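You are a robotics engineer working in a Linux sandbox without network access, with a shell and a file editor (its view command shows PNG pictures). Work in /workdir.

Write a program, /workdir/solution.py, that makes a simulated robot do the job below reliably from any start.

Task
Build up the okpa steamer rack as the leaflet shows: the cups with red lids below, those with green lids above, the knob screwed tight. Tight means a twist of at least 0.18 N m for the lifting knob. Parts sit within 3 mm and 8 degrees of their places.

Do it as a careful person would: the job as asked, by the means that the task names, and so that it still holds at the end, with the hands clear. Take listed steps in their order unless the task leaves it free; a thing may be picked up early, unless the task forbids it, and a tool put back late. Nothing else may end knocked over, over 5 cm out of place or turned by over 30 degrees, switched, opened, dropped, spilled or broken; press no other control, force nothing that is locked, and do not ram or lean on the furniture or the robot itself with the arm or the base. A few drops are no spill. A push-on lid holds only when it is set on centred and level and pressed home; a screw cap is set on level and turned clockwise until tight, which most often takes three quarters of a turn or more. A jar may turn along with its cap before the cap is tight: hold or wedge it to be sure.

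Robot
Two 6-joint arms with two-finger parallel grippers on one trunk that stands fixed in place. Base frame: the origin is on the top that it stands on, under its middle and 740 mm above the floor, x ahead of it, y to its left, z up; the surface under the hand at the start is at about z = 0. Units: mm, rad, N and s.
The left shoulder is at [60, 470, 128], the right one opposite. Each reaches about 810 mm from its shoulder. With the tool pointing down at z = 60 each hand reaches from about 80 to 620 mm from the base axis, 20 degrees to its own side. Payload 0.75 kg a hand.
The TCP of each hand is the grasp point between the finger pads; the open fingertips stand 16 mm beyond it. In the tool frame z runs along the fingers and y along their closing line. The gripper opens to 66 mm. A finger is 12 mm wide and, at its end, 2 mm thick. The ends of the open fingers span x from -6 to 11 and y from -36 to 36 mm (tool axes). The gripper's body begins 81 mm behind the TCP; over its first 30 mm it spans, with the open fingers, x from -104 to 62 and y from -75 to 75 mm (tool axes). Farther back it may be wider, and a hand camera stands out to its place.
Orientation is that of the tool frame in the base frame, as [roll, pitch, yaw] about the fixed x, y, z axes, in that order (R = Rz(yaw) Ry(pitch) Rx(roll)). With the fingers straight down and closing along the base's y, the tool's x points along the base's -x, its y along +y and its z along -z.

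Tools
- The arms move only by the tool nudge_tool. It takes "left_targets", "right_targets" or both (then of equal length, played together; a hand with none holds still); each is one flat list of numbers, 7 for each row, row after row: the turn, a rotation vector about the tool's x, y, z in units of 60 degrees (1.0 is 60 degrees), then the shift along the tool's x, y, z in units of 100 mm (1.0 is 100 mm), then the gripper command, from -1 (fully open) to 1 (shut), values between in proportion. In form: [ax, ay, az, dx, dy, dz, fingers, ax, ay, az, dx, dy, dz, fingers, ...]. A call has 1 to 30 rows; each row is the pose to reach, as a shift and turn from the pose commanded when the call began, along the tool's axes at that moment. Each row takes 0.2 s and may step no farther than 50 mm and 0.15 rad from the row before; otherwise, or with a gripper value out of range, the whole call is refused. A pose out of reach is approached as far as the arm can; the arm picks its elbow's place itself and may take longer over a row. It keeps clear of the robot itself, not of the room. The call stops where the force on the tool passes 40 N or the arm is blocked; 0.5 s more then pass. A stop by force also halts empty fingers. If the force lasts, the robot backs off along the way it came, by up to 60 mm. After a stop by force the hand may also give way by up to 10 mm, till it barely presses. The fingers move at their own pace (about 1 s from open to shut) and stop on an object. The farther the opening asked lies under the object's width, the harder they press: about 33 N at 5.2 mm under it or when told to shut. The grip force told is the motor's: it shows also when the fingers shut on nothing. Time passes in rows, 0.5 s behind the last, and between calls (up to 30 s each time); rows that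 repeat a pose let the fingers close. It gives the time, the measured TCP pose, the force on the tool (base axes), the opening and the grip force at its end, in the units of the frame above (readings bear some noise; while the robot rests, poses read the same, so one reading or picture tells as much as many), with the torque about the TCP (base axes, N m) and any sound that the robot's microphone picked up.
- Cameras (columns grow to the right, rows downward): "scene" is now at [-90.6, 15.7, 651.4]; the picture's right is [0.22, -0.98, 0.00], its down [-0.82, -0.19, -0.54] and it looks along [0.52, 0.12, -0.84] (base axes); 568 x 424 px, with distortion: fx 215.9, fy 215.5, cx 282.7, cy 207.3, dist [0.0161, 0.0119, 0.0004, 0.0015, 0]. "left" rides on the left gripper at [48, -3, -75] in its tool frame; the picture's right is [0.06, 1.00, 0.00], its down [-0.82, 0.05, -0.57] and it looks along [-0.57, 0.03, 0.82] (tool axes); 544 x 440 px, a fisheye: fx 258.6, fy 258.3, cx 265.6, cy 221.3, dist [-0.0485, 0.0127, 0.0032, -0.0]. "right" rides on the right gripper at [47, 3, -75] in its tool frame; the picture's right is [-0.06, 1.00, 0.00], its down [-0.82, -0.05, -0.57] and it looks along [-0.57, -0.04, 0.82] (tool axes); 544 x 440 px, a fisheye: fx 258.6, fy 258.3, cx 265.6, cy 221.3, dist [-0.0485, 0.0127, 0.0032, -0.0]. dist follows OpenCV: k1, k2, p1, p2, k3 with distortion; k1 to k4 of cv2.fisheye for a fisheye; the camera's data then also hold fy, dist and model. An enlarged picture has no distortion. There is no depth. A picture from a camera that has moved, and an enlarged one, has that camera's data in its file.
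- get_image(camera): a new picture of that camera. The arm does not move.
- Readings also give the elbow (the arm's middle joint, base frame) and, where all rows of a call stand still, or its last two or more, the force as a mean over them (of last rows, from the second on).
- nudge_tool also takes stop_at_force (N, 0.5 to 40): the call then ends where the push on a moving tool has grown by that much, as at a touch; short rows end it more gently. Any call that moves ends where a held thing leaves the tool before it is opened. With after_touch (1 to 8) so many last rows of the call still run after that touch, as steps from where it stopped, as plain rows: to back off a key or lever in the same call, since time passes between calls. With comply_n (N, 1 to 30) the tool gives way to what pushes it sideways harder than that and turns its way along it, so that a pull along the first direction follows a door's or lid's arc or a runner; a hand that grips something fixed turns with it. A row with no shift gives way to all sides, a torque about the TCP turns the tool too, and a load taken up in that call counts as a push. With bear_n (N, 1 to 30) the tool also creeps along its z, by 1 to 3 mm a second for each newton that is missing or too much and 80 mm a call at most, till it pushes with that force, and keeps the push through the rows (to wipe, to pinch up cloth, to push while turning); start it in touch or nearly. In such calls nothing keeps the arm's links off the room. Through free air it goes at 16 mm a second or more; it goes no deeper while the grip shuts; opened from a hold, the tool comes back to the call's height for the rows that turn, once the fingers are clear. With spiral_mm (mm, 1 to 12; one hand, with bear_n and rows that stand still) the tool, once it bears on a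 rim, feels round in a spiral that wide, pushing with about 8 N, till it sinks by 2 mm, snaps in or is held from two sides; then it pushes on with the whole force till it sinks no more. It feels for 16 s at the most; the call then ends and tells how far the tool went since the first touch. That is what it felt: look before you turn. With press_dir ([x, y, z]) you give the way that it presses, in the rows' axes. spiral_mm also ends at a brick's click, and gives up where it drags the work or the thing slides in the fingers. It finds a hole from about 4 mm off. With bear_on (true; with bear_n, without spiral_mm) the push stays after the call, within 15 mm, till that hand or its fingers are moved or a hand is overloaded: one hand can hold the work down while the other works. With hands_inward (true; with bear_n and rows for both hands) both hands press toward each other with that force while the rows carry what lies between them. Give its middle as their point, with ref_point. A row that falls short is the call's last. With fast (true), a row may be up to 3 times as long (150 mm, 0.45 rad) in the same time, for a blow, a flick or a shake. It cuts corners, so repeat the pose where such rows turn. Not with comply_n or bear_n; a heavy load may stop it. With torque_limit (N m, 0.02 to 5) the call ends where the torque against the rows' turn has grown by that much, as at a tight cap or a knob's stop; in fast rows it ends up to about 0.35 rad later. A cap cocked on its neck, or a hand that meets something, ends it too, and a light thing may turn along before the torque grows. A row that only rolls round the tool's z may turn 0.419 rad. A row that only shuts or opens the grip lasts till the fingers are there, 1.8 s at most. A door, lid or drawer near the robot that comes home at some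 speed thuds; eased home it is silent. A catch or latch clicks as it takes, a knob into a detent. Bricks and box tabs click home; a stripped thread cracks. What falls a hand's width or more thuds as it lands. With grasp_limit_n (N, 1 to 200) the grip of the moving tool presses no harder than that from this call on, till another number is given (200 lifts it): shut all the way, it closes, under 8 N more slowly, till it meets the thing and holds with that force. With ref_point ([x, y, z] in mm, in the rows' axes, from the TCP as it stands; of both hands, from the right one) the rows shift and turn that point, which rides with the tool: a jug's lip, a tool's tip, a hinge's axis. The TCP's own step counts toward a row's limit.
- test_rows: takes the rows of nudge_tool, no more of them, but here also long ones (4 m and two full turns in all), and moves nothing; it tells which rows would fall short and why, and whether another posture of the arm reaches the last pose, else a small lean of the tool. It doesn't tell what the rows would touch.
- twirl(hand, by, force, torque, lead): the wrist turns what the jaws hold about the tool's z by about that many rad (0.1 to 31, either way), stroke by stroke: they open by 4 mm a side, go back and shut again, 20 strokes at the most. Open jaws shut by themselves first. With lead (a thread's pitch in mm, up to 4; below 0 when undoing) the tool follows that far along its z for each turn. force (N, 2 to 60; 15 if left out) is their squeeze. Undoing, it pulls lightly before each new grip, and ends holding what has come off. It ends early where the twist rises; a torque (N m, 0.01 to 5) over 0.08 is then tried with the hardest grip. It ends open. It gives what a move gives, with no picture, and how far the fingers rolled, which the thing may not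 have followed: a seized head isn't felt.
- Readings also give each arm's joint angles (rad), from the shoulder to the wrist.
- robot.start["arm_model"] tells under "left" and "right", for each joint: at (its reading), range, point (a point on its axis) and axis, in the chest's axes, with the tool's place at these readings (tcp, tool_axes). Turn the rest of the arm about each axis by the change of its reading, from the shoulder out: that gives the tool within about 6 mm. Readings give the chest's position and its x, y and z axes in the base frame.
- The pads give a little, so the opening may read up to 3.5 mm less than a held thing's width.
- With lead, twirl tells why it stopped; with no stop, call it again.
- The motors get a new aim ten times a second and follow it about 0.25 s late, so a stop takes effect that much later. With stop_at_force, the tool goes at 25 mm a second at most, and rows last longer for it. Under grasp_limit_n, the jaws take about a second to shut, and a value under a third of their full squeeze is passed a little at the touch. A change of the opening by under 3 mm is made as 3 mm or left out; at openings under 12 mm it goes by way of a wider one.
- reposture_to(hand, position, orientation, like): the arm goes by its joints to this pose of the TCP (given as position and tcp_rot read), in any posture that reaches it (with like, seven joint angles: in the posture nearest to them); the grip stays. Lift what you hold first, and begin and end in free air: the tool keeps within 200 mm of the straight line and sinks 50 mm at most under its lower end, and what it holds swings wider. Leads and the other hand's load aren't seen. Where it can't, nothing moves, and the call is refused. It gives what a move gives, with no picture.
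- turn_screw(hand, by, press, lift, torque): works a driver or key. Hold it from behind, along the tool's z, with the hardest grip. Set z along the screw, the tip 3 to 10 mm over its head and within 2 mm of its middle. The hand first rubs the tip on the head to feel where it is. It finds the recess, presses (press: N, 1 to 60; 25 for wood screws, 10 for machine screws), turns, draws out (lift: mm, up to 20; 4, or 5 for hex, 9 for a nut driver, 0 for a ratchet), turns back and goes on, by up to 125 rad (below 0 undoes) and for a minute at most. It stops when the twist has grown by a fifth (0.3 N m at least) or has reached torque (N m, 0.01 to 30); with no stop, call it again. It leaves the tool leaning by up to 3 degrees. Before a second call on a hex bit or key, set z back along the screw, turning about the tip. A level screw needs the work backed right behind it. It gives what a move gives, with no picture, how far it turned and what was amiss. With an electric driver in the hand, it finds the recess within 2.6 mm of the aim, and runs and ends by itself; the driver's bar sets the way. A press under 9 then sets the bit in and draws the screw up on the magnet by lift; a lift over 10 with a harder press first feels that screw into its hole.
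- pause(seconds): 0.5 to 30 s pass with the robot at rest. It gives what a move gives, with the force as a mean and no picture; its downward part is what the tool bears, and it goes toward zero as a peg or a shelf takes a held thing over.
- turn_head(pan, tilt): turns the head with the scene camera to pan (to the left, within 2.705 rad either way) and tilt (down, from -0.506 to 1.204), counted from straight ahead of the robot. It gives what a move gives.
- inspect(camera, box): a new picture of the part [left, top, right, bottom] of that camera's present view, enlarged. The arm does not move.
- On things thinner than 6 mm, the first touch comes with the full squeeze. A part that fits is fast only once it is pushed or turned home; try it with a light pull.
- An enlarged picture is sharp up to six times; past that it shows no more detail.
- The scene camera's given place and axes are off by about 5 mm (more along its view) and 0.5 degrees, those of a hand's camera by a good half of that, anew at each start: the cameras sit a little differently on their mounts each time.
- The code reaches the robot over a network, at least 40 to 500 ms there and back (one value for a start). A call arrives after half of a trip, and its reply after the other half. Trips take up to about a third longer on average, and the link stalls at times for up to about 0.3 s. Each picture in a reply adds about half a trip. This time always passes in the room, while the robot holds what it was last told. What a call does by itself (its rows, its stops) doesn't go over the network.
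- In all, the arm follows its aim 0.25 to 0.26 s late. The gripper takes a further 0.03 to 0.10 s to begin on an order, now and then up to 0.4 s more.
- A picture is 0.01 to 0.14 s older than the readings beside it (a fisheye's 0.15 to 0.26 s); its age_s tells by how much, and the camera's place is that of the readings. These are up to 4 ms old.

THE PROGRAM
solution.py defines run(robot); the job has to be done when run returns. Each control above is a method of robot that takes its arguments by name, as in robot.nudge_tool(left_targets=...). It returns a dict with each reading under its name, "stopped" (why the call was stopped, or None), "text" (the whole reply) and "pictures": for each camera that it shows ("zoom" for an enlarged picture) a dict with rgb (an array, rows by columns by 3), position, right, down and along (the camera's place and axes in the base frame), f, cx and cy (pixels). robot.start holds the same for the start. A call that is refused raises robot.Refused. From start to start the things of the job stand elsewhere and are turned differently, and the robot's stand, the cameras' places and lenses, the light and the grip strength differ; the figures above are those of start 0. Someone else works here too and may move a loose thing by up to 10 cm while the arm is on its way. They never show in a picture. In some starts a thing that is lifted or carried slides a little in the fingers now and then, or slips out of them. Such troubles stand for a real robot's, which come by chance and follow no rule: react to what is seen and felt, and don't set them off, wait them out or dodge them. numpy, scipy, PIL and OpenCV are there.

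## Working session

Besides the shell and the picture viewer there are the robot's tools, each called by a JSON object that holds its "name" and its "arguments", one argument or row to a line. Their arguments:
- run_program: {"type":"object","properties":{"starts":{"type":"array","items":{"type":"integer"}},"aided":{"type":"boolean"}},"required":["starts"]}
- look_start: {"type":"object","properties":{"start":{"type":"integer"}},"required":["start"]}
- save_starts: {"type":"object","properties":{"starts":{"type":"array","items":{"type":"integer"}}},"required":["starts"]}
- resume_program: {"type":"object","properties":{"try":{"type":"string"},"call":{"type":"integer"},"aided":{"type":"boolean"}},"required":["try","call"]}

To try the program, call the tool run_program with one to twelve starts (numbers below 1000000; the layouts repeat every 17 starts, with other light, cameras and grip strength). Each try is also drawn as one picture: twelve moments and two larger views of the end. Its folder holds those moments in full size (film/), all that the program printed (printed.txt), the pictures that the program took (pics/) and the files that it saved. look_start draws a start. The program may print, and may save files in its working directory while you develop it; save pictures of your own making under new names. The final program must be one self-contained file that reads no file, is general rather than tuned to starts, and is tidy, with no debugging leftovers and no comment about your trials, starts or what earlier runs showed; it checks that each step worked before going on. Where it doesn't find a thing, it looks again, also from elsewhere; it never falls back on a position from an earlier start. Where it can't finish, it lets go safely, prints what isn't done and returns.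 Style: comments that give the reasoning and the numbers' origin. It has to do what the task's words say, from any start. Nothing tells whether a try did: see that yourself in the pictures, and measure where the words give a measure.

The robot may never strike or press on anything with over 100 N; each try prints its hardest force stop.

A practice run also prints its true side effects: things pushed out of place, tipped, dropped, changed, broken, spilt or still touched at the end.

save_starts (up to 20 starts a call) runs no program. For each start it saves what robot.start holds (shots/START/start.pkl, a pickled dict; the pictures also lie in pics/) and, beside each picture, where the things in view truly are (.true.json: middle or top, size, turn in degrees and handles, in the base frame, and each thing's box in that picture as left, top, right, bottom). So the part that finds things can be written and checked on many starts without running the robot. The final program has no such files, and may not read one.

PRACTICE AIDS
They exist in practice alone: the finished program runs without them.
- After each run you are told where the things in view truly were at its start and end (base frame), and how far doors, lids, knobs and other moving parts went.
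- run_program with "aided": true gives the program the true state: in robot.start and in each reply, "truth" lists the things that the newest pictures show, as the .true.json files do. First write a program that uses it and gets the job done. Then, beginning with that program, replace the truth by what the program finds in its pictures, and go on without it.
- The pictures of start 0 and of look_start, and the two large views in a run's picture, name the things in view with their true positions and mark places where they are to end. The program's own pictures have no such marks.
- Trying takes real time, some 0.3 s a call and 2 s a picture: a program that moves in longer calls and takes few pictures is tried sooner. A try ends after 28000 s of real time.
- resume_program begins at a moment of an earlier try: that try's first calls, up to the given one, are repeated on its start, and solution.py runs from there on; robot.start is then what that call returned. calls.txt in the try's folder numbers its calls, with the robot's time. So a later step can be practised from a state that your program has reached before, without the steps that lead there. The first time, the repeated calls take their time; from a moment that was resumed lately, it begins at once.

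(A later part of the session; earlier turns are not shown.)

```bash
cd /workdir && cat src/e_room.py
```

```text
# -------------------------------------------------------------------- room

PARTS = {'tier': 2, 'stand': 1, 'red cup': 4, 'green cup': 4, 'knob': 1, 'sleeve': 1}      # the easiest to find first
ORDER = ['tier'] + ['red cup'] * 4 + ['sleeve', 'tier'] + ['green cup'] * 4 + ['knob']      # as on the leaflet
FOUND = .85     # the support that a new find needs: other edges in the room reach 0.8 by chance


def wide(things):
    """The parts whose size in a picture tells how far off they are: all but the knob and the sleeve."""
    return [thing for thing in things if thing.shape.radius > 20]


def loose(thing, spread, rise=None):
    """The freedom of a part that lies about, in mm and degrees. The knob's ribs blur its outline too much to tell its lean."""
    return alone(thing, spread, (.5 if thing.kind == 'knob' else spread) * DEG, rise, spread * DEG)


def distant(thing):
    """The freedom of a part that is seen from afar: a small one keeps its height."""
    return loose(thing, 4, None if wide([thing]) else .7)


def gripped(thing, tool, spread):
    """The freedom of a part in the fingers: it slides along the pads and swings between them."""
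    swing, tight = .5 if thing.kind == 'knob' else 1.5 * spread, min(spread, 1)
    return Freedom([thing], tool, [spread, tight, spread, tight * DEG, swing * DEG, tight * DEG])


class Room:
    """Where the parts are, by the cameras. rack lists the stand and what is built on it so far."""

    def __init__(self, robot):
        self.robot = robot
        self.arms = [Arm(robot, name) for name in ('left', 'right')]
        self.scene = robot.start['pictures']['scene']
        self.level = np.eye(4)      # from the scene camera's reported frame to the world
        self.things, self.rack = [], []
        self.doubtful = []          # finds that fit too poorly to be counted
        self.gone = []              # places where a hand did not find its part
        self.plan = None            # the latest plan view
        self.setbacks = 0           # since the rack last grew

    def enough(self):
        """The support that shows a part to be where it is expected; one that has gone leaves under 0.5.

        Shade or glare may keep it low however often it is measured, so less is asked after each setback.
        """
        return max(.7 - .04 * self.setbacks, .54)

    def missing(self):
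        return [kind for kind, count in PARTS.items() if sum(t.kind == kind for t in self.things) < count]

    def next_kind(self):
        return (ORDER + [None])[len(self.rack) - 1]

    def loose_parts(self, kind=None):
        held = [arm.load for arm in self.arms]
        return [thing for thing in self.things if thing not in self.rack + held and kind in (None, thing.kind)]

    def top_plate(self):
        return [thing for thing in self.rack if thing.kind in ('stand', 'tier')][-1]

    def carrier(self):
        """What will hold the next part."""
        return self.top_plate() if 'cup' in self.next_kind() else self.rack[0]

    def places(self):
        """The free places in the rack for the next part."""
        if self.next_kind() == 'knob':
            return [self.rack[0].pose @ pose(THREAD_TOP * Z)]
        if self.next_kind() in ('tier', 'sleeve'):
            height = COLLAR + sum(thing.shape.height for thing in self.rack if thing.kind in ('tier', 'sleeve'))
            return [self.rack[0].pose @ pose(height * Z)]
        holes = [self.top_plate().pose @ pose((x, y, PLATE - CUP_SHOULDER)) for x, y, _ in HOLES]
        return [hole for hole in holes if all(norm((thing.pose - hole)[:3, 3]) > 20 for thing in self.rack)]

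    def accept(self, thing):
        """Counts a part to the rack if it was seen in one of the free places. Tells whether it was."""
        for goal in self.places() if thing.kind == self.next_kind() else ():
            off = inv(goal) @ thing.pose
            # A part that isn't home rests at least 5 mm higher, or leans.
            if thing.support > self.enough() and norm(off[:2, 3]) < 4 and abs(off[2, 3]) < 3 and tilt(off) < 6 * DEG:
                thing.pose = goal @ about(Z, heading(off))      # the parts fit closer than the cameras measure
                thing.carrier = self.carrier()
                thing.seat = inv(thing.carrier.pose) @ thing.pose
                self.rack.append(thing)
                self.setbacks, self.doubtful = 0, []
                return True
        return False

    def free_spots(self):
        """Places on the bare table, the roomiest first. The boards' wood is told from its grey by red minus blue."""
        r, g, b = np.moveaxis(cv2.blur(self.plan.rgb, (5, 5)), -1, 0)
        rows, columns = np.mgrid[:r.shape[0], :r.shape[1]]
        ground = np.dstack([TABLE[1, 0] - GRAIN * rows, TABLE[1, 1] - GRAIN * columns, 0 * rows + 20])
        bare = (r - b < .1 * (r + g + b)) & (ground[..., 0] > 30) & (abs(ground[..., 1]) < 400)
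        for fixture in FIXTURES:
            bare &= fixture.distance(ground) > 0
        for thing in self.things:
            bare &= norm((ground - thing.middle)[..., :2], axis=-1) > norm((thing.skin - thing.middle)[:, :2], axis=1).max()
        for arm in self.arms:       # the hand needs more room by an arm's foot than a part does
            bare &= norm((ground - arm.foot[:3, 3])[..., :2], axis=-1) > 150
        return peaks(self.plan, depth_in(bare), 45, 50)

    def zoom(self, points):
        """An enlarged view of these points from the scene camera; 96 pixels give its sharpest enlargement."""
        uv = View(self.scene, self.level @ camera_pose(self.scene)).pixels(points)
        whole = np.array(self.scene['rgb'].shape[1::-1])
        size = np.clip(np.ptp(uv, axis=0) + 12, (96, 72), whole)
        corner = np.clip((uv.min(0) + uv.max(0) - size) / 2, 0, whole - size)
        picture = self.robot.inspect(camera='scene', box=np.r_[corner, corner + size].astype(int).tolist())['pictures']['zoom']
        return View(picture, self.level @ camera_pose(picture), [piece for arm in self.arms for piece in arm.blockers()])

    def hand_view(self, arm):
        picture = self.robot.get_image(camera=arm.name)['pictures'][arm.name]
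        return View(picture, arm.eye(arm.q), arm.blockers())

    def together(self, *added):
        """The rack's freedoms: it slides on the table, its top plate turns, its cups have a little play, its knob sinks.

        First it is set level and true again, so that the errors of many fits don't add up.
        """
        stand, top = self.rack[0].pose, self.top_plate()
        flat = pose((*stand[:2, 3], 0), heading(stand) * Z)
        for thing in (*self.rack, *added):
            thing.pose = flat @ inv(stand) @ thing.pose
        for thing in self.rack[1:]:
            if thing is top:
                thing.seat = pose(thing.seat[:3, 3], heading(inv(flat) @ thing.pose) * Z)
            thing.pose = thing.carrier.pose @ thing.seat
        return [Freedom([*self.rack, *added], flat, [4, 4, .7, .15 * DEG, .15 * DEG, .4 * DEG]),
                Freedom([*self.rack[self.rack.index(top):], *added], flat, [0, 0, 0, 0, 0, 3 * DEG]),
                *(loose(thing, .5) for thing in self.rack if 'cup' in thing.kind),
                *(alone(thing, .5, .2 * DEG, rise=2) for thing in self.rack if thing.kind == 'knob')]

    def vacant(self, thing):
        """Whether a find lies where a part could, clear of the fixtures and of the parts already known."""
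        return all(other.distance(thing.middle)[0] > .3 * thing.shape.radius for other in self.things) \
            and all(fixture.distance(thing.middle)[0] > -15 for fixture in FIXTURES)

    def search(self, plan, views=(), floor=BOARD / 2):
        """Adds the missing parts that show in a plan view. Each find must hold up in a closer picture, or in views."""
        def best(kind, spots, others=None):
            found = sorted((guess(plan, kind, floor, *spot, others) for spot in spots), key=lambda pair: -pair[0])
            return [thing for score, thing in found if score > .3 and self.vacant(thing)]

        for kind in self.missing():
            rough = best(kind, spots_for(plan, kind, floor))[:PARTS[kind] + 4]
            for thing in best(kind, [(thing.middle, 15, ways_to_lie(kind)) for thing in rough], self.things):
                self.confirm(thing, views)

    def confirm(self, thing, views=()):
        if thing.kind in self.missing() and self.vacant(thing):
            views = [*views, self.zoom(thing.skin)]
            for span in (12, 4):
                fit(views, [thing], [distant(thing)], self.things, span)
            if thing.kind == 'stand':
                self.turn_to_fit([thing], views, np.pi / 2)
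                fit(views, [thing], [distant(thing)], self.things, 3)
            turn_over(views, thing, self.things)
            if thing.support > FOUND and thing.shown > .4:
                self.things.append(thing)
                self.rack += [thing] * (thing.kind == 'stand')
            elif thing.support > self.enough() - .1 and thing.shown > .3:
                self.doubtful.append(thing)

    def settle_for(self, kind):
        """For want of a clear find, counts the best doubtful one; the hand will look at it closely before it grips."""
        finds = [thing for thing in self.doubtful if thing.kind == kind and self.vacant(thing)]
        if not finds:
            raise Trouble(f'no {kind} is to be seen')
        self.things.append(max(finds, key=lambda thing: thing.support - sum(norm(thing.middle - at) < 20 for at in self.gone) / 10))

    def turn_to_fit(self, group, views, period):
        """Turns a group about the axis of its first member to where it fits best."""
        starts = [thing.pose for thing in group]

        def turned(angle):
            for thing, start in zip(group, starts):
                thing.pose = starts[0] @ about(Z, angle) @ inv(starts[0]) @ start
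            return sum(view.match(group, {*self.things, *group}) for view in views)

        turned(max(np.arange(0, period, 4 * DEG), key=turned))

    def rack_shows(self):
        """Whether the last fit saw the rack where it is thought to be."""
        shown = sum(thing.shown for thing in self.rack)
        return shown > .15 and sum(thing.support * thing.shown for thing in self.rack) > self.enough() * shown

    def check_rack(self):
        """A glance at the rack before an arm sets out: its rod is the one thing that stands high."""
        fit([self.zoom(np.vstack([thing.skin for thing in self.rack]))], self.rack, self.together(), self.things, 5)
        if sum(thing.shown for thing in self.rack) > .5 and not self.rack_shows():
            raise Trouble('the rack has been moved')

    def follow_rack(self, plan):
        """Measures the rack. If it was moved, its top plate tells where to, and the rest how it is turned."""
        for moved_away in (False, True):
            if moved_away:
                top = self.top_plate()
                probe = Thing(top.shape, top.pose)
                for span in (130, 15):
                    align(plan, probe, span)
                shift = probe.pose @ inv(top.pose)
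                for thing in self.rack:
                    thing.pose = shift @ thing.pose
            views = [self.zoom(np.vstack([thing.skin for thing in self.rack]))]
            fit(views, self.rack, self.together(), self.things, 12)
            if moved_away or len(self.rack) == 1:
                self.turn_to_fit(self.rack, views, 2 * np.pi)
            fit(views, self.rack, self.together(), self.things, 5)
            if self.rack_shows():
                return
        raise Trouble('the rack does not show as it was built')

    def survey(self):
        """With the arms parked: checks the known parts and seeks the missing ones."""
        xs, ys = np.linspace(*TABLE[:, 0], 3), np.linspace(*TABLE[:, 1], 5)
        tiles = [self.zoom(np.array(list(itertools.product(xs[i:i + 2], ys[j:j + 2], [0]))))
                 for i in range(2) for j in range(4)]
        self.plan = plan_view(tiles)
        if self.rack:
            self.follow_rack(self.plan)
        for thing in self.loose_parts():
            fit(tiles, [thing], [distant(thing)], self.things)
            if thing.support < self.enough() and thing.shown > .3:
                self.things.remove(thing)
        self.search(self.plan)
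        if len(self.rack) > 1 and self.next_kind() in self.missing():       # it may have fallen into or onto the rack
            for goal in self.places():
                self.confirm(Thing(SHAPES[self.next_kind()], goal, self.next_kind()))
            self.search(self.plan, floor=self.top_plate().pose[2, 3] + PLATE)

    def set_level(self):
        """Levels the world by the parts that stand flat, each on the table or on a board."""
        self.things = wide(self.things)     # the small ones are found anew, at their true height
        flat = [thing for thing in self.things if tilt(thing.pose) < 3 * DEG]
        foot = self.rack[0].pose[:3, 3]

        def change(x):
            return pose((*foot[:2], x[0]), (x[1], x[2], 0)) @ pose(-foot)

        def misfit(x):
            poses = change(x) @ np.array([thing.pose for thing in flat])
            leans = poses[:, :2, 2] * [[thing.shape.radius] for thing in flat] * 3     # wide parts tell it best
            return np.r_[x[0], wrap(poses[:, 2, 3], BOARD), leans.ravel()]

        self.level = change(least_squares(misfit, np.zeros(3), loss='soft_l1', x_scale=(1, .003, .003)).x)
        for thing in self.things:
            thing.pose = self.level @ thing.pose
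        self.survey()

    def look(self, arm, part=None, doubt=.5, rack=False):
        """Measures a part, the rack or both, in a picture each of the arm's own camera and the scene's.

        The part is expected within doubt (mm and degrees) of where it was.
        Returns the change that takes a pose in the world to the arm's own reckoning of it.
        """
        hand, tool = self.hand_view(arm), arm.tool()
        parts = [part] if part else []
        held = [thing for thing in parts if thing is arm.load]
        things = self.rack * rack + parts
        views = [hand, self.zoom(np.vstack([thing.skin for thing in things]))]
        freedoms = [Freedom([hand, *held], pose(tool[:3, 3]), [2] * 3 + [.4 * DEG] * 3)]
        freedoms += self.together(*[thing for thing in parts if thing not in held]) if rack else []

        def own(spread):
            return [gripped(thing, tool, spread) if held else loose(thing, spread) for thing in parts]

        fit(views, things, freedoms + own(doubt), self.things, 16)
        guesses = [] if held or rack else [on_floor(hand, part, floor, self.things) for floor in (0, BOARD)]
        if part and refit(views, part, own, self.things, guesses):
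            fit(views, things, freedoms + own(1), self.things, 5)
        upturned = part and turn_over(views, part, self.things)
        if held:
            arm.grip = inv(part.pose) @ tool
        if upturned:
            raise Trouble('the knob is the other way up')
        return arm.eye(arm.q) @ inv(hand.pose)
```

```bash
cd /workdir && cat src/f_plan.py
```

```text
# ---------------------------------------------------------------- planning

# How a part is held: its seats, the width read there, the opening to come and go with, and the squeeze.
# A seat is a height on the part's axis, how far the TCP stays behind that, and the tool's leans against the axis
# in degrees; the best come first. The tier needs a lean, so that the rod passes the gripper's body.
# A lying part needs a steep one, so that it can be stood up; an upturned one is first laid on its side.
Hold = namedtuple('Hold', 'seats width opening force')
STEEP = (55, 65, 75, 90)
LEANS = (0, 15, -15, 30, -30, 45, -45, *STEEP)
CUP_HOLD = Hold([(49, 0, LEANS), (52, 0, LEANS), (47, 6, STEEP), (32, 10, (135, -123))], 55.5, OPEN, 18)    # thin cups give
HOLDS = {'tier': Hold([(22, 0, (40, 45, 35, 50, 55))], 23.1, 46, 200),
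         'red cup': CUP_HOLD,
         'green cup': CUP_HOLD,
         'sleeve': Hold([(30, 0, LEANS), (22, 10, LEANS)], 25.3, 46, 200),
         'knob': Hold([(22, 0, LEANS), (18, 8, (*LEANS, 50)), (10, 8, (140, -130))], 34, 58, 200)}
Move = namedtuple('Move', 'cost arm thing start grip goals')
SPINS = np.arange(24) * 15 * DEG
EASY = 11               # a move that costs less has a good 5 mm of room, and no joint near its end
REACH = 590.0           # from shoulder to wrist, where 600 is the arm stretched out


def stretch(arm, q):
    return 2 * FOREARM * np.cos((q[..., 2] + arm.errors[2] - ELBOW_SET) / 2)


def clearance(pieces, obstacles, floor):
    """For pieces at many poses, the least distance to the floor and the obstacles, up to 30 mm.

    Only fingers and parts are placed to the millimetre; all else counts as 5 mm thicker.
    """
    least = np.full(len(pieces[0].pose), 30.0)
    for piece in pieces:
        skin = piece.shape.skin
        slack = 0 if piece.kind or piece.shape in FINGER else 5
        middle = place(piece.pose, skin.mean(0, keepdims=True))[:, 0]
        bound = norm(skin - skin.mean(0), axis=1).max() + slack
        least = np.minimum(least, (piece.pose[:, 2, :3] @ skin.T).min(1) + piece.pose[:, 2, 3] - floor - slack)
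        for obstacle in obstacles:
            near = (obstacle.distance(middle) - bound < least) & (least > 0)
            if near.any():
                points = place(inv(obstacle.pose) @ piece.pose[near], skin)
                least[near] = np.minimum(least[near], obstacle.shape.distance(points).min(1) - slack)
    return least


def grips_for(kind):
    """The tool's poses in a part's frame, by hold and by spin about the part's axis; and what each hold costs."""
    grips, costs = [], []
    for rank, (height, back, leans) in enumerate(HOLDS[kind].seats):
        grips += [pose(height * Z) @ about(Y, -lean * DEG) @ DOWN @ pose(-back * Z) for lean in leans]
        costs += [2 * rank + .3 * i + 2 * (lean > 60) for i, lean in enumerate(leans)]
    return about(Z, SPINS) @ np.array(grips)[:, None], np.array(costs)


def off_rod(room, at):
    return norm((at - room.rack[0].pose)[:2, 3])


def on_rod(room, at):
    return off_rod(room, at) < 20


def rise_for(room, at):
    """How far a part goes straight up from that pose, or down to it: clear of the stud if it is on the rod."""
    return room.rack[0].pose[2, 3] + STUD_TOP + 22 - at[2, 3] if on_rod(room, at) else LIFT


def hand_costs(room, arm, thing, at, grips, least=3, extra=()):
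    """What each grip costs with the part at that pose, the straight way up from it included; and its readings."""
    tools = at @ grips
    lowest = 6 * (20 < off_rod(room, at) < 65)      # by a cup's hole, the fingertips may come down on the plate
    q = arm.joints(np.array([backed(tools, height) for height in np.linspace(lowest, rise_for(room, at), 5)]))
    spare = np.minimum(q - JOINT_RANGE[0], JOINT_RANGE[1] - q).min((0, -1))
    far = stretch(arm, q).max(0)
    bend = q[..., 4].min(0)     # a straight wrist whirls round at the smallest correction
    slant = abs(tools[..., 2, 1])       # the fingers must close about level, to pass down either side of the part
    fine = (spare > .2) & (far < REACH) & (bend > .25) & (slant < .55) & (tools[..., 2, 2] < -.3)
    fingers, body = np.full((2, *fine.shape), -np.inf)
    if fine.any():
        floor = min(place(at, thing.shape.skin)[:, 2].min(), BOARD)
        pieces = arm.pieces(q[:, fine].reshape(-1, 6), HOLDS[thing.kind].opening)
        others = [other for other in (*room.things, *FIXTURES, *extra) if other is not thing]
        fingers[fine], body[fine] = (clearance(some, others, floor).reshape(5, -1).min(0) for some in (pieces[:4], pieces[4:]))
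    cost = (30 * np.exp(-fingers / 2.3) + 12 * np.exp(-body / 6) + 4 * ramp(slant, .1, .55)
            + 3 * ramp(far, 535, REACH) + 2 * ramp(-bend, -.7, -.25) + ramp(-spare, -.6, -.2))
    return np.where(np.minimum(fingers, body) > least, cost, np.inf), np.nan_to_num(q[0])


def may_spin(room, thing, goal, angles):
    """By which angles a part may end up spun against its goal: any, but for a tier's square hole on the rod."""
    return (abs(wrap(angles, np.pi / 2)) < .01) | (thing.kind != 'tier' or not on_rod(room, goal))


def framings(thing, at):
    """Poses that are the same to a part as at. A round one is spun till its y is level, as the fingers must close."""
    if thing.kind == 'tier':
        return [at]
    ends = [at, at @ pose(SLEEVE * Z, np.pi * X)] if thing.kind == 'sleeve' else [at]       # either end may be its top
    return [m @ about(Z, np.arctan2(-m[2, 1], -m[2, 0])) for m in ends if len(ends) == 1 or m[2, 2] > -.5]


def plan_moves(room, thing, start, goals, whim=0):
    """The ways to take a part from start to each of the goals, the best first. whim shuffles the choice of grips."""
    grips, hold_costs = grips_for(thing.kind)
    moves = []
    for arm, start in itertools.product(room.arms, framings(thing, start)):
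        take, q_take = hand_costs(room, arm, thing, start, grips)
        take += hold_costs[:, None] + whim * np.random.default_rng(whim).random(take.shape)
        holds = np.flatnonzero(np.isfinite(take).any(1))
        allowed = functools.cache(lambda hold, spin: arm.may_reach(start @ grips[hold, spin]))
        for goal in goals if len(holds) else ():
            put, q_put = hand_costs(room, arm, thing, goal, grips[holds])
            swing = abs(q_put[:, :, None] - q_take[holds, None]).sum(-1)
            cost = put[:, :, None] + take[holds, None] + .3 * swing
            cost = np.where(may_spin(room, thing, goal, SPINS[:, None] - SPINS), cost, np.inf).min(1)
            for i, spin in sorted(np.argwhere(np.isfinite(cost)), key=lambda index: cost[tuple(index)]):
                if allowed(holds[i], spin):
                    moves.append(Move(cost[i, spin], arm, thing, start, grips[holds[i], spin], [goal]))
                    break
    return sorted(moves, key=lambda move: move.cost)


def rests(room, thing, lying=False):
    """Poses for setting a part down on the bare table: upright, or else lying in all directions."""
    ways = [(ways_to_lie(thing.kind)[-1][0], a) for a in SPINS[::3]] if lying else [(0, 0)]
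    spots = room.free_spots()[:5 if lying else 14] if thing.kind != 'tier' else []
    return [pose((*spot, 0)) @ resting(thing.shape, *way) for spot in spots for way in ways]


def plan_aside(room, thing, onward, limit, whim):
    """A move of a part to the bare table, from where it can go on to one of the poses onward; or None."""
    for lying in (False, True):
        for move in plan_moves(room, thing, thing.pose, rests(room, thing, lying), whim):
            if move.cost < limit and any(on.cost < limit for on in plan_moves(room, thing, move.goals[0], onward)):
                return move
    return None


def hemmed_in(room):
    """The parts beside the rack that would be much harder to take once the next tier and its cups are on."""
    tier = room.places()[0]
    ghost = column(*tier[:2, 3], 0, tier[2, 3] + 25, SHAPES['tier'].radius)
    for thing in room.loose_parts():
        if thing.kind != 'tier' and ghost.distance(thing.middle)[0] < 110:
            grips, hold_costs = grips_for(thing.kind)
            now, later = (min((hand_costs(room, arm, thing, start, grips, extra=extra)[0] + hold_costs[:, None]).min()
                              for arm in room.arms for start in framings(thing, thing.pose)) for extra in ([], [ghost]))
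            if later > now + 5:
                yield thing


def plan_next(room, whim):
    """The next move: a part straight to its place, or to where it is easier to take, or a part out of the way."""
    places, parts = room.places(), room.loose_parts(room.next_kind())
    direct = [move._replace(goals=places) for thing in parts for move in plan_moves(room, thing, thing.pose, places, whim)]
    neighbours = [other for other in room.loose_parts()
                  if any(other is not thing and other.distance(thing.skin).min() < 30 for thing in parts)]

    def aside(things, limit):
        return (plan_aside(room, thing, rests(room, thing)[:3], limit, whim) for thing in things)

    def choices():
        if room.next_kind() == 'tier':
            yield from aside(hemmed_in(room), np.inf)
        for limit in (EASY + whim, np.inf):
            yield min((move for move in direct if move.cost < limit), key=lambda move: move.cost, default=None)
            yield from (plan_aside(room, thing, places, limit, whim) for thing in parts)
            yield from aside(neighbours, limit)
        yield from aside(parts, np.inf)

    for move in choices():
        if move:
            return move
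    raise Trouble(f'no grip takes the {room.next_kind()} anywhere')


def plan_put(room, arm, goals):
    """The best end pose for the part that the arm holds, as it sits in the fingers now; or None."""
    options = []
    for goal in goals:
        cost, q = hand_costs(room, arm, arm.load, goal, about(Z, SPINS) @ arm.grip, least=.1)
        cost = np.where(may_spin(room, arm.load, goal, SPINS), cost + .3 * abs(q - arm.q).sum(1), np.inf)
        options.append((cost.min(), goal @ about(Z, SPINS[cost.argmin()])))
    cost, goal = min(options, key=lambda option: option[0], default=(np.inf, None))
    return goal if np.isfinite(cost) else None


def way_to(room, arm, q):
    """The room to spare on the best way from here to q, and its readings. Where need be, it bulges up and in."""
    obstacles = [thing for thing in room.things if thing is not arm.load] + FIXTURES
    ways = []
    for lift, tuck in [(0, 0)] + list(itertools.product((4, 8, 13, 20, 30), (0, .8, 1.6))):
        bulge = lift * DEG * np.array([0, -1, tuck, 0, 0, 0])
        path = np.vstack([arm.q, arm.arc(q, bulge, stride=12)])
        pieces = arm.pieces(path, max(arm.width, arm.opening))
        if arm.load:
            pieces.append(Thing(arm.load.shape, arm.tool(path) @ inv(arm.grip), arm.load.kind))
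        # The floor is at the cups' height: one may have been moved under the way unseen.
        free = clearance(pieces, obstacles, BOARD + 51)
        # The way needs 20 mm, except near an end that has less itself.
        steps = np.arange(len(path))
        spare = (free - np.minimum(np.minimum(free[0] + 2 * steps, max(free[-1], 3) + 2 * steps[::-1]) - 3, 20)).min()
        ways.append((spare, bulge))
        if spare >= 0:
            break
    spare, bulge = max(ways, key=lambda way: way[0])
    return spare, arm.arc(q, bulge)
```

```bash
cd /workdir && cat src/g_job.py
```

```text
# --------------------------------------------------------------------- job

# Postures for Arm.posture. Parked, a hand hides none of the table from the scene camera.
# The lookouts pass over all the parts, and move every joint well, so that its zero can be told from the others'.
PARK = (0, 270, 260, 0, 0)
LOOKOUTS = [(10, 300, 230, 0, 0), (5, 380, 190, 10, 80), (30, 330, 220, -10, -90), (55, 420, 240, 15, -100),
            (60, 450, 230, 35, 0), (62, 440, 235, 0, 110), (80, 280, 210, -5, 50), (20, 350, 190, 30, 0),
            (45, 480, 240, 20, 0)]
PITCH = 1.0     # of the stud's thread
STROKE = 4.6    # leaves the wrist, which turns 6.1 in all, room for the last twist
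SNUG = .12      # the twist that shows the knob to be down; it runs down its thread with less than 0.1
TWIST = .35     # well over the 0.18 asked, as friction blurs the reading; and under the 0.5 that the rack stands unheld


def parked(arm, q):
    return abs(q - arm.posture(*PARK)).max() < .1


class Job:
    def __init__(self, robot):
        self.robot, self.room = robot, Room(robot)
        self.tight = False

    def travel(self, arm, q):
        """Takes an arm through the air to q, with the other one out of its way. A tight way goes by the parking place."""
        if not parked(arm, q):
            for other in self.room.arms:
                if other is not arm:
                    self.park(other)
            if len(arm.sightings) >= 5:
                self.room.check_rack()
        arm.rise()
        spare, way = way_to(self.room, arm, q)
        if spare < 0 and not parked(arm, q):
            self.park(arm)
            spare, way = way_to(self.room, arm, q)
        if spare < -10:
            raise Trouble(f'there is no free way for the {arm.name} arm')
        arm.hover = None
        arm.follow(way, rest=3)
        arm.hover = arm.tool(q)

    def park(self, arm):
        if not parked(arm, arm.q):
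            self.travel(arm, arm.posture(*PARK))

    def tour(self, arm, wanted):
        """Looks round with a hand's camera, till the arm is calibrated and no wanted part is missing."""
        room = self.room
        for lookout in LOOKOUTS:
            calibrated = len(arm.sightings) >= 7
            if calibrated and not set(wanted) & set(room.missing()):
                break
            if way_to(room, arm, arm.posture(*lookout))[0] < 0:
                continue
            self.travel(arm, arm.posture(*lookout))
            view = room.hand_view(arm)
            if not calibrated:
                covariance = locate(view, wide(room.things))
                if covariance is None:
                    continue
                arm.learn(view.pose, covariance)
            room.search(plan_view([view]), [view])
        if not parked(arm, arm.q):
            self.park(arm)
            room.survey()       # the tour took a while

    def look_over(self):
        """Finds out how things stand: at the start, and after anything went wrong."""
        room = self.room
        for arm in sorted(room.arms, key=lambda arm: -abs(arm.q - arm.posture(*PARK)).max()):
            arm.note(self.robot.pause(seconds=1))       # fingers that lost their part have shut by now
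            if arm.load and arm.width < HOLDS[arm.load.kind].width - 6:
                room.things.remove(arm.load)
                arm.load = None
            if not arm.load and arm.opening == 0:
                arm.jaws(min(arm.width + 20, OPEN))
            self.park(arm)
        room.doubtful = []
        room.survey()
        if not room.rack:
            raise Trouble('the stand is not to be seen')
        if not any(arm.sightings for arm in room.arms):
            room.set_level()
        for arm in room.arms:
            if not any(arm.load for arm in room.arms):
                self.tour(arm, [room.next_kind()] if len(room.rack) > 1 else PARTS)
            if len(arm.sightings) < 5:
                raise Trouble(f'the {arm.name} hand has not seen enough to be calibrated')
        for thing in room.loose_parts():
            room.accept(thing)

    def take(self, move):
        room, arm, thing, hold = self.room, move.arm, move.thing, HOLDS[move.thing.kind]
        thing.pose = thing.origin = move.start
        arm.opening = hold.opening
        self.travel(arm, arm.joints(backed(thing.pose @ move.grip, rise_for(room, thing.pose))))
        for height, doubt in ((32, 3), (0, .7)):
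            drift = room.look(arm, thing, doubt)
            if thing.support < room.enough():
                room.things.remove(thing)
                room.gone.append(thing.middle)
                arm.rise()
                view = room.hand_view(arm)      # it may have gone where the rack hides it from the scene camera
                room.search(plan_view([view]), [view])
                raise Trouble(f'the {thing.kind} is no longer where it was')
            goal = backed(drift @ thing.pose @ move.grip, height)
            arm.follow(arm.line(goal, 12))
        arm.trim(goal, 1.5)
        arm.jaws(0, hold.force)
        if abs(arm.width - hold.width) > 4:
            raise Trouble(f'the fingers closed to {arm.width:.0f} mm on the {thing.kind}')
        arm.load, arm.grip = thing, move.grip
        arm.rise()
        room.look(arm, thing, 2)

    def sight(self, arm):
        """Measures the load against the rack; returns the pose of what is to hold it."""
        room = self.room
        room.look(arm, arm.load, rack=True)
        if not room.rack_shows() or arm.load.support < room.enough() - .15:     # the fingers shade it
            raise Trouble(f'the rack or the {arm.load.kind} over it is not where it was')
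        return room.carrier().pose

    def thread(self, arm, seat, narrows, through):
        """Gets the load over the stud, by dips. It must be truest at the height narrows, and get below through."""
        def height():
            return (inv(self.room.rack[0].pose) @ arm.load.pose)[2, 3]

        entry = lifted(seat, narrows - seat[2, 3])
        arm.follow(arm.arc(arm.dipped(arm.joints(self.sight(arm) @ entry @ arm.grip), narrows - STUD_TOP - 21), stride=5))
        arm.dip(7)      # this takes up the shoulder's play, which shakes the other joints loose
        for _ in range(3):
            if arm.trim(self.sight(arm) @ entry @ arm.grip, .8):
                break
        # Where it catches, it is slid about under the dip's light push: 8 mm press with some 12 N.
        for x, y, turn in ((0, 0, 0), (0, 0, 0), (1.5, 0, 3), (-1.5, 0, -3), (0, 1.5, 3), (0, -1.5, -3)):
            aim = pose((x, y, 0), (0, 0, turn * DEG)) @ entry @ arm.grip
            while height() > through:
                arm.trim(self.room.rack[0].pose @ aim, .8)
                if arm.dip(8) < 2.5:
                    break
            if height() <= through:
                return
            self.sight(arm)
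        raise Trouble(f'the {arm.load.kind} does not go onto the rod')

    def lower(self, arm, goal):
        """Lowers the load till it rests."""
        for _ in range(3):
            arm.follow(arm.line(lifted(goal, -2) @ arm.grip, 6))
            if (arm.load.pose - goal)[2, 3] < 1.5:
                break

    def square_up(self, arm):
        """A tier has 3 degrees of play either way, which is 3 mm at its cups. The cup in the fingers turns it true."""
        for _ in range(3):
            tier = self.sight(arm)
            askew = wrap(heading(inv(self.room.rack[0].pose) @ tier), np.pi / 2)
            if abs(askew) < .7 * DEG:
                break
            arm.trim(pose(askew * np.cross((arm.load.pose - tier)[:3, 3], Z)) @ arm.tool(), .5)

    def let_go(self, arm, goal):
        thing, arm.load = arm.load, None
        arm.jaws(HOLDS[thing.kind].opening)
        thing.pose = goal
        arm.rise()

    def put_in(self, arm, goal):
        """Puts the load into its place in the rack."""
        room, thing, carrier = self.room, arm.load, self.room.carrier()
        seat = inv(carrier.pose) @ goal
        self.travel(arm, arm.joints(lifted(goal, rise_for(room, goal)) @ arm.grip))
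        if thing.kind == 'knob':
            self.thread(arm, seat, STUD_TOP, THREAD_TOP + 4)
        elif on_rod(room, goal):
            self.thread(arm, seat, ROD_TOP, SQUARE_TOP - 3)
        else:
            arm.follow(arm.line(self.sight(arm) @ lifted(seat, CUP_SHOULDER + 12) @ arm.grip, 12))
            arm.trim(self.sight(arm) @ lifted(seat, CUP_SHOULDER + 12) @ arm.grip, 2)
        if carrier.kind == 'tier':
            self.lower(arm, carrier.pose @ lifted(seat, 3))     # pressed down, the opening fingers would land on the tier and drag it
            self.square_up(arm)
        else:
            self.lower(arm, carrier.pose @ seat)
        self.let_go(arm, carrier.pose @ seat)
        room.look(arm, thing, 1, rack=True)
        if not room.accept(thing):
            raise Trouble(f'the {thing.kind} does not sit in its place')

    def put_down(self, arm, goals=()):
        """Sets the load down outside the rack: at one of the goals, or else wherever it can."""
        room, thing = self.room, arm.load
        goal = plan_put(room, arm, goals)
        if goal is None:
            goal = plan_put(room, arm, [thing.origin, *rests(room, thing), *rests(room, thing, lying=True)])
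        if goal is None:
            raise Trouble(f'there is no place to set the {thing.kind} down')
        self.travel(arm, arm.joints(backed(goal @ arm.grip, rise_for(room, goal))))
        room.look(arm, thing)
        self.lower(arm, goal)
        self.let_go(arm, goal)
        room.look(arm, thing, 2)
        if thing.support < room.enough():
            raise Trouble(f'the {thing.kind} did not stay where it was set down')

    def add_part(self):
        """Moves one part: into the rack if it can."""
        room = self.room
        arm, goals = next((arm for arm in room.arms if arm.load), None), room.places()
        if arm is None:
            if not room.loose_parts(room.next_kind()):
                room.settle_for(room.next_kind())
            move = plan_next(room, room.setbacks)
            self.take(move)
            arm, goals = move.arm, move.goals
        elif room.setbacks % 2 == 0:        # a second failure with this grip: the part is better taken anew
            return self.put_down(arm)
        goal = plan_put(room, arm, room.places()) if arm.load.kind == room.next_kind() else None
        if goal is None:
            self.put_down(arm, goals)
        else:
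            self.put_in(arm, goal)

    def straddle(self, arm):
        """Sets the open fingers round the knob, along its axis. They lean only as far as the reach demands."""
        room = self.room

        def tool(height, lean):
            at = place(room.rack[-1].pose, (ROD_TOP + 24 + height - room.rack[-1].seat[2, 3]) * Z)[0]
            x, y, _ = at - arm.foot[:3, 3]
            return pose(at, np.arctan2(y, x) * Z) @ about(Y, -lean * DEG) @ DOWN

        leans = [lean for lean in range(0, 12, 2) if stretch(arm, arm.joints(tool(0, lean))) < REACH]
        if not leans:
            raise Trouble('the knob is too far off to be turned')
        arm.opening = HOLDS['knob'].opening
        self.travel(arm, arm.joints(tool(45, leans[0] + 10)))
        for height in (18, 0):
            drift = room.look(arm, rack=True)
            if not room.rack_shows():
                raise Trouble('the rack is not where it was')
            goal = drift @ tool(height, leans[0] + height / 4.5)
            arm.follow(arm.line(goal, 6))
        arm.trim(goal, 1)

    def stroke(self, arm, angle):
        """Grips the knob anew and turns it, clockwise if angle is positive. Tells whether it met resistance."""
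        knob = self.room.rack[-1]
        arm.jaws(48)
        arm.roll(-angle / 2 - arm.q[5])
        arm.jaws(0, 15 if angle > 0 else 200)
        before = arm.q[5]
        resists = arm.roll(angle, .2, torque_limit=SNUG if angle > 0 else 2 * TWIST)
        knob.seat[2, 3] = np.clip(knob.seat[2, 3] - PITCH * (arm.q[5] - before) / (2 * np.pi), ROD_TOP, THREAD_TOP)
        return resists

    def knob_is_down(self, arm):
        room, knob = self.room, self.room.rack[-1]
        room.look(arm, rack=True)
        knob.seat[2, 3] = (inv(room.rack[0].pose) @ knob.pose)[2, 3]
        return room.rack_shows() and knob.seat[2, 3] < ROD_TOP + 1.5

    def tighten(self):
        """Runs the knob down its six turns, sees that it bears on the hub, and only then twists it hard."""
        room = self.room
        arm = min(room.arms, key=lambda arm: norm((room.rack[0].pose - arm.foot)[:2, 3]))
        self.straddle(arm)
        if not any(self.stroke(arm, STROKE) and self.knob_is_down(arm) for _ in range(12)):
            for _ in range(int((THREAD_TOP - room.rack[-1].seat[2, 3]) / PITCH * 2 * np.pi / STROKE) + 1):
                self.stroke(arm, -STROKE)       # it may have started askew; undone, it settles on the stud anew
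            raise Trouble('the knob does not run down')
        arm.jaws(0)
        twisted = arm.roll(.7, .03, torque_limit=TWIST - .03 * min(room.setbacks, 4))
        arm.jaws(48)
        arm.roll(-arm.q[5])
        if not twisted:
            raise Trouble('the knob, the rack or the grip gave way before the twist was reached')
        self.tight = True
        self.park(arm)
        room.check_rack()

    def work(self):
        unsure = True
        for _ in range(60):     # 13 steps, and a good allowance for detours and second tries
            try:
                if unsure:
                    self.look_over()
                    unsure = False
                if self.room.next_kind():
                    self.add_part()
                elif not self.tight:
                    self.tighten()
                else:
                    return
            except (Trouble, self.robot.Refused) as trouble:
                print(f'Looking again: {trouble}.')
                unsure = True
                self.room.setbacks += 1
                if self.room.setbacks > 8:
                    return

    def leave(self):
        """Lets go safely and takes the hands clear."""
        for arm in self.room.arms:
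            try:
                if arm.load:
                    self.put_down(arm)
                self.park(arm)
            except (Trouble, self.robot.Refused) as trouble:
                print(f'The {arm.name} hand could not be cleared: {trouble}.')


def run(robot):
    job = Job(robot)
    job.work()
    job.leave()
    left = ORDER[max(len(job.room.rack) - 1, 0):] + ['tightening the knob'] * (not job.tight)
    print('Not done: ' + ', '.join(left) + '.' if left else 'The rack is built and its knob is tight.')
```

```bash
cd /workdir && awk 'length > 120 {print FILENAME":"FNR": "length": "$0}' src/*.py; cat dev/sub.py
```

```text
src/b_shapes.py:189: 122:     'knob': Shape([[(0, 0, DARK), (16.5, 0, DARK), (17.5, 3.5, DARK), (17.5, 24.3, DARK), (15, 28, DARK), (0, 28, DARK)]],
src/b_shapes.py:202: 127:             *(column(60, y, 0, height, radius)                                  # the arms' feet, as wide as test_rows has them
src/c_vision.py:53: 122:         keep = keep[np.unique(uv[keep] // 3 @ (1, 1e4), return_index=True)[1]]      # crowded points tell no more than one
src/c_vision.py:194: 124:     """Seeks a thing that fits poorly at the guessed poses, and farther round along the ways that freedoms(spread) leave it.
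src/c_vision.py:288: 127:     """The knob's outline doesn't tell its ends apart; if its bore shows on top, its pose is reversed. Tells whether it was."""
src/c_vision.py:300: 121:     """The score of the best of some ways for a part to lie at the height floor within span mm of spot, and that part."""
src/c_vision.py:323: 135:     """Where to look for a part, how far round each place, and lying in which ways. A cup's lid gives it away unless it is upturned."""
src/d_arm.py:25: 127: SHOULDER = [Block((-20, -18, 18, -52, 52), (50, -15, 15, -50, 50)),     # these two hit nothing, but hide what lies by the foot
src/d_arm.py:27: 122: FINGER = [Block((16, -6, 6, 0, 2), (-38, -26, 26, 0, 19), spacing=6), Block((-38, -28, 28, 0, 24), (-72, -20, 20, 0, 26))]
src/d_arm.py:107: 122:         return [Thing(block, side) for side in sides for block in FINGER] + [Thing(block, frames[i]) for i, block in BODY]
src/d_arm.py:151: 125:         """Whether the robot, which keeps clear of its foot by a measure of its own, lets the tool come down to this pose."""
src/d_arm.py:177: 124:         """Takes the readings through path and rests for so many rows. Each command leads its joint the way it has to go."""
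src/d_arm.py:246: 127:         return self.joints(plane @ pose((radius, 0, height)) @ about(Y, -lean * DEG) @ DOWN @ about(Z, self.side * roll * DEG))
src/e_room.py:14: 127:     """The freedom of a part that lies about, in mm and degrees. The knob's ribs blur its outline too much to tell its lean."""
src/e_room.py:100: 124:             bare &= norm((ground - thing.middle)[..., :2], axis=-1) > norm((thing.skin - thing.middle)[:, :2], axis=1).max()
src/e_room.py:111: 127:         picture = self.robot.inspect(camera='scene', box=np.r_[corner, corner + size].astype(int).tolist())['pictures']['zoom']
src/e_room.py:112: 121:         return View(picture, self.level @ camera_pose(picture), [piece for arm in self.arms for piece in arm.blockers()])
src/e_room.py:119: 121:         """The rack's freedoms: it slides on the table, its top plate turns, its cups have a little play, its knob sinks.
src/e_room.py:172: 132:         self.things.append(max(finds, key=lambda thing: thing.support - sum(norm(thing.middle - at) < 20 for at in self.gone) / 10))
src/f_plan.py:10: 124: CUP_HOLD = Hold([(49, 0, LEANS), (52, 0, LEANS), (47, 6, STEEP), (32, 10, (135, -123))], 55.5, OPEN, 18)    # thin cups give
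src/f_plan.py:83: 127:         fingers[fine], body[fine] = (clearance(some, others, floor).reshape(5, -1).min(0) for some in (pieces[:4], pieces[4:]))
src/f_plan.py:155: 123:     direct = [move._replace(goals=places) for thing in parts for move in plan_moves(room, thing, thing.pose, places, whim)]
src/g_job.py:25: 122:         """Takes an arm through the air to q, with the other one out of its way. A tight way goes by the parking place."""
src/g_job.py:131: 122:         arm.follow(arm.arc(arm.dipped(arm.joints(self.sight(arm) @ entry @ arm.grip), narrows - STUD_TOP - 21), stride=5))
src/g_job.py:183: 134:             self.lower(arm, carrier.pose @ lifted(seat, 3))     # pressed down, the opening fingers would land on the tier and drag it
def sub(path,pairs):
    s=open(path).read()
    for a,b in pairs:
        assert s.count(a)==1,(path,a,s.count(a))
        s=s.replace(a,b)
    open(path,'w').write(s)
```

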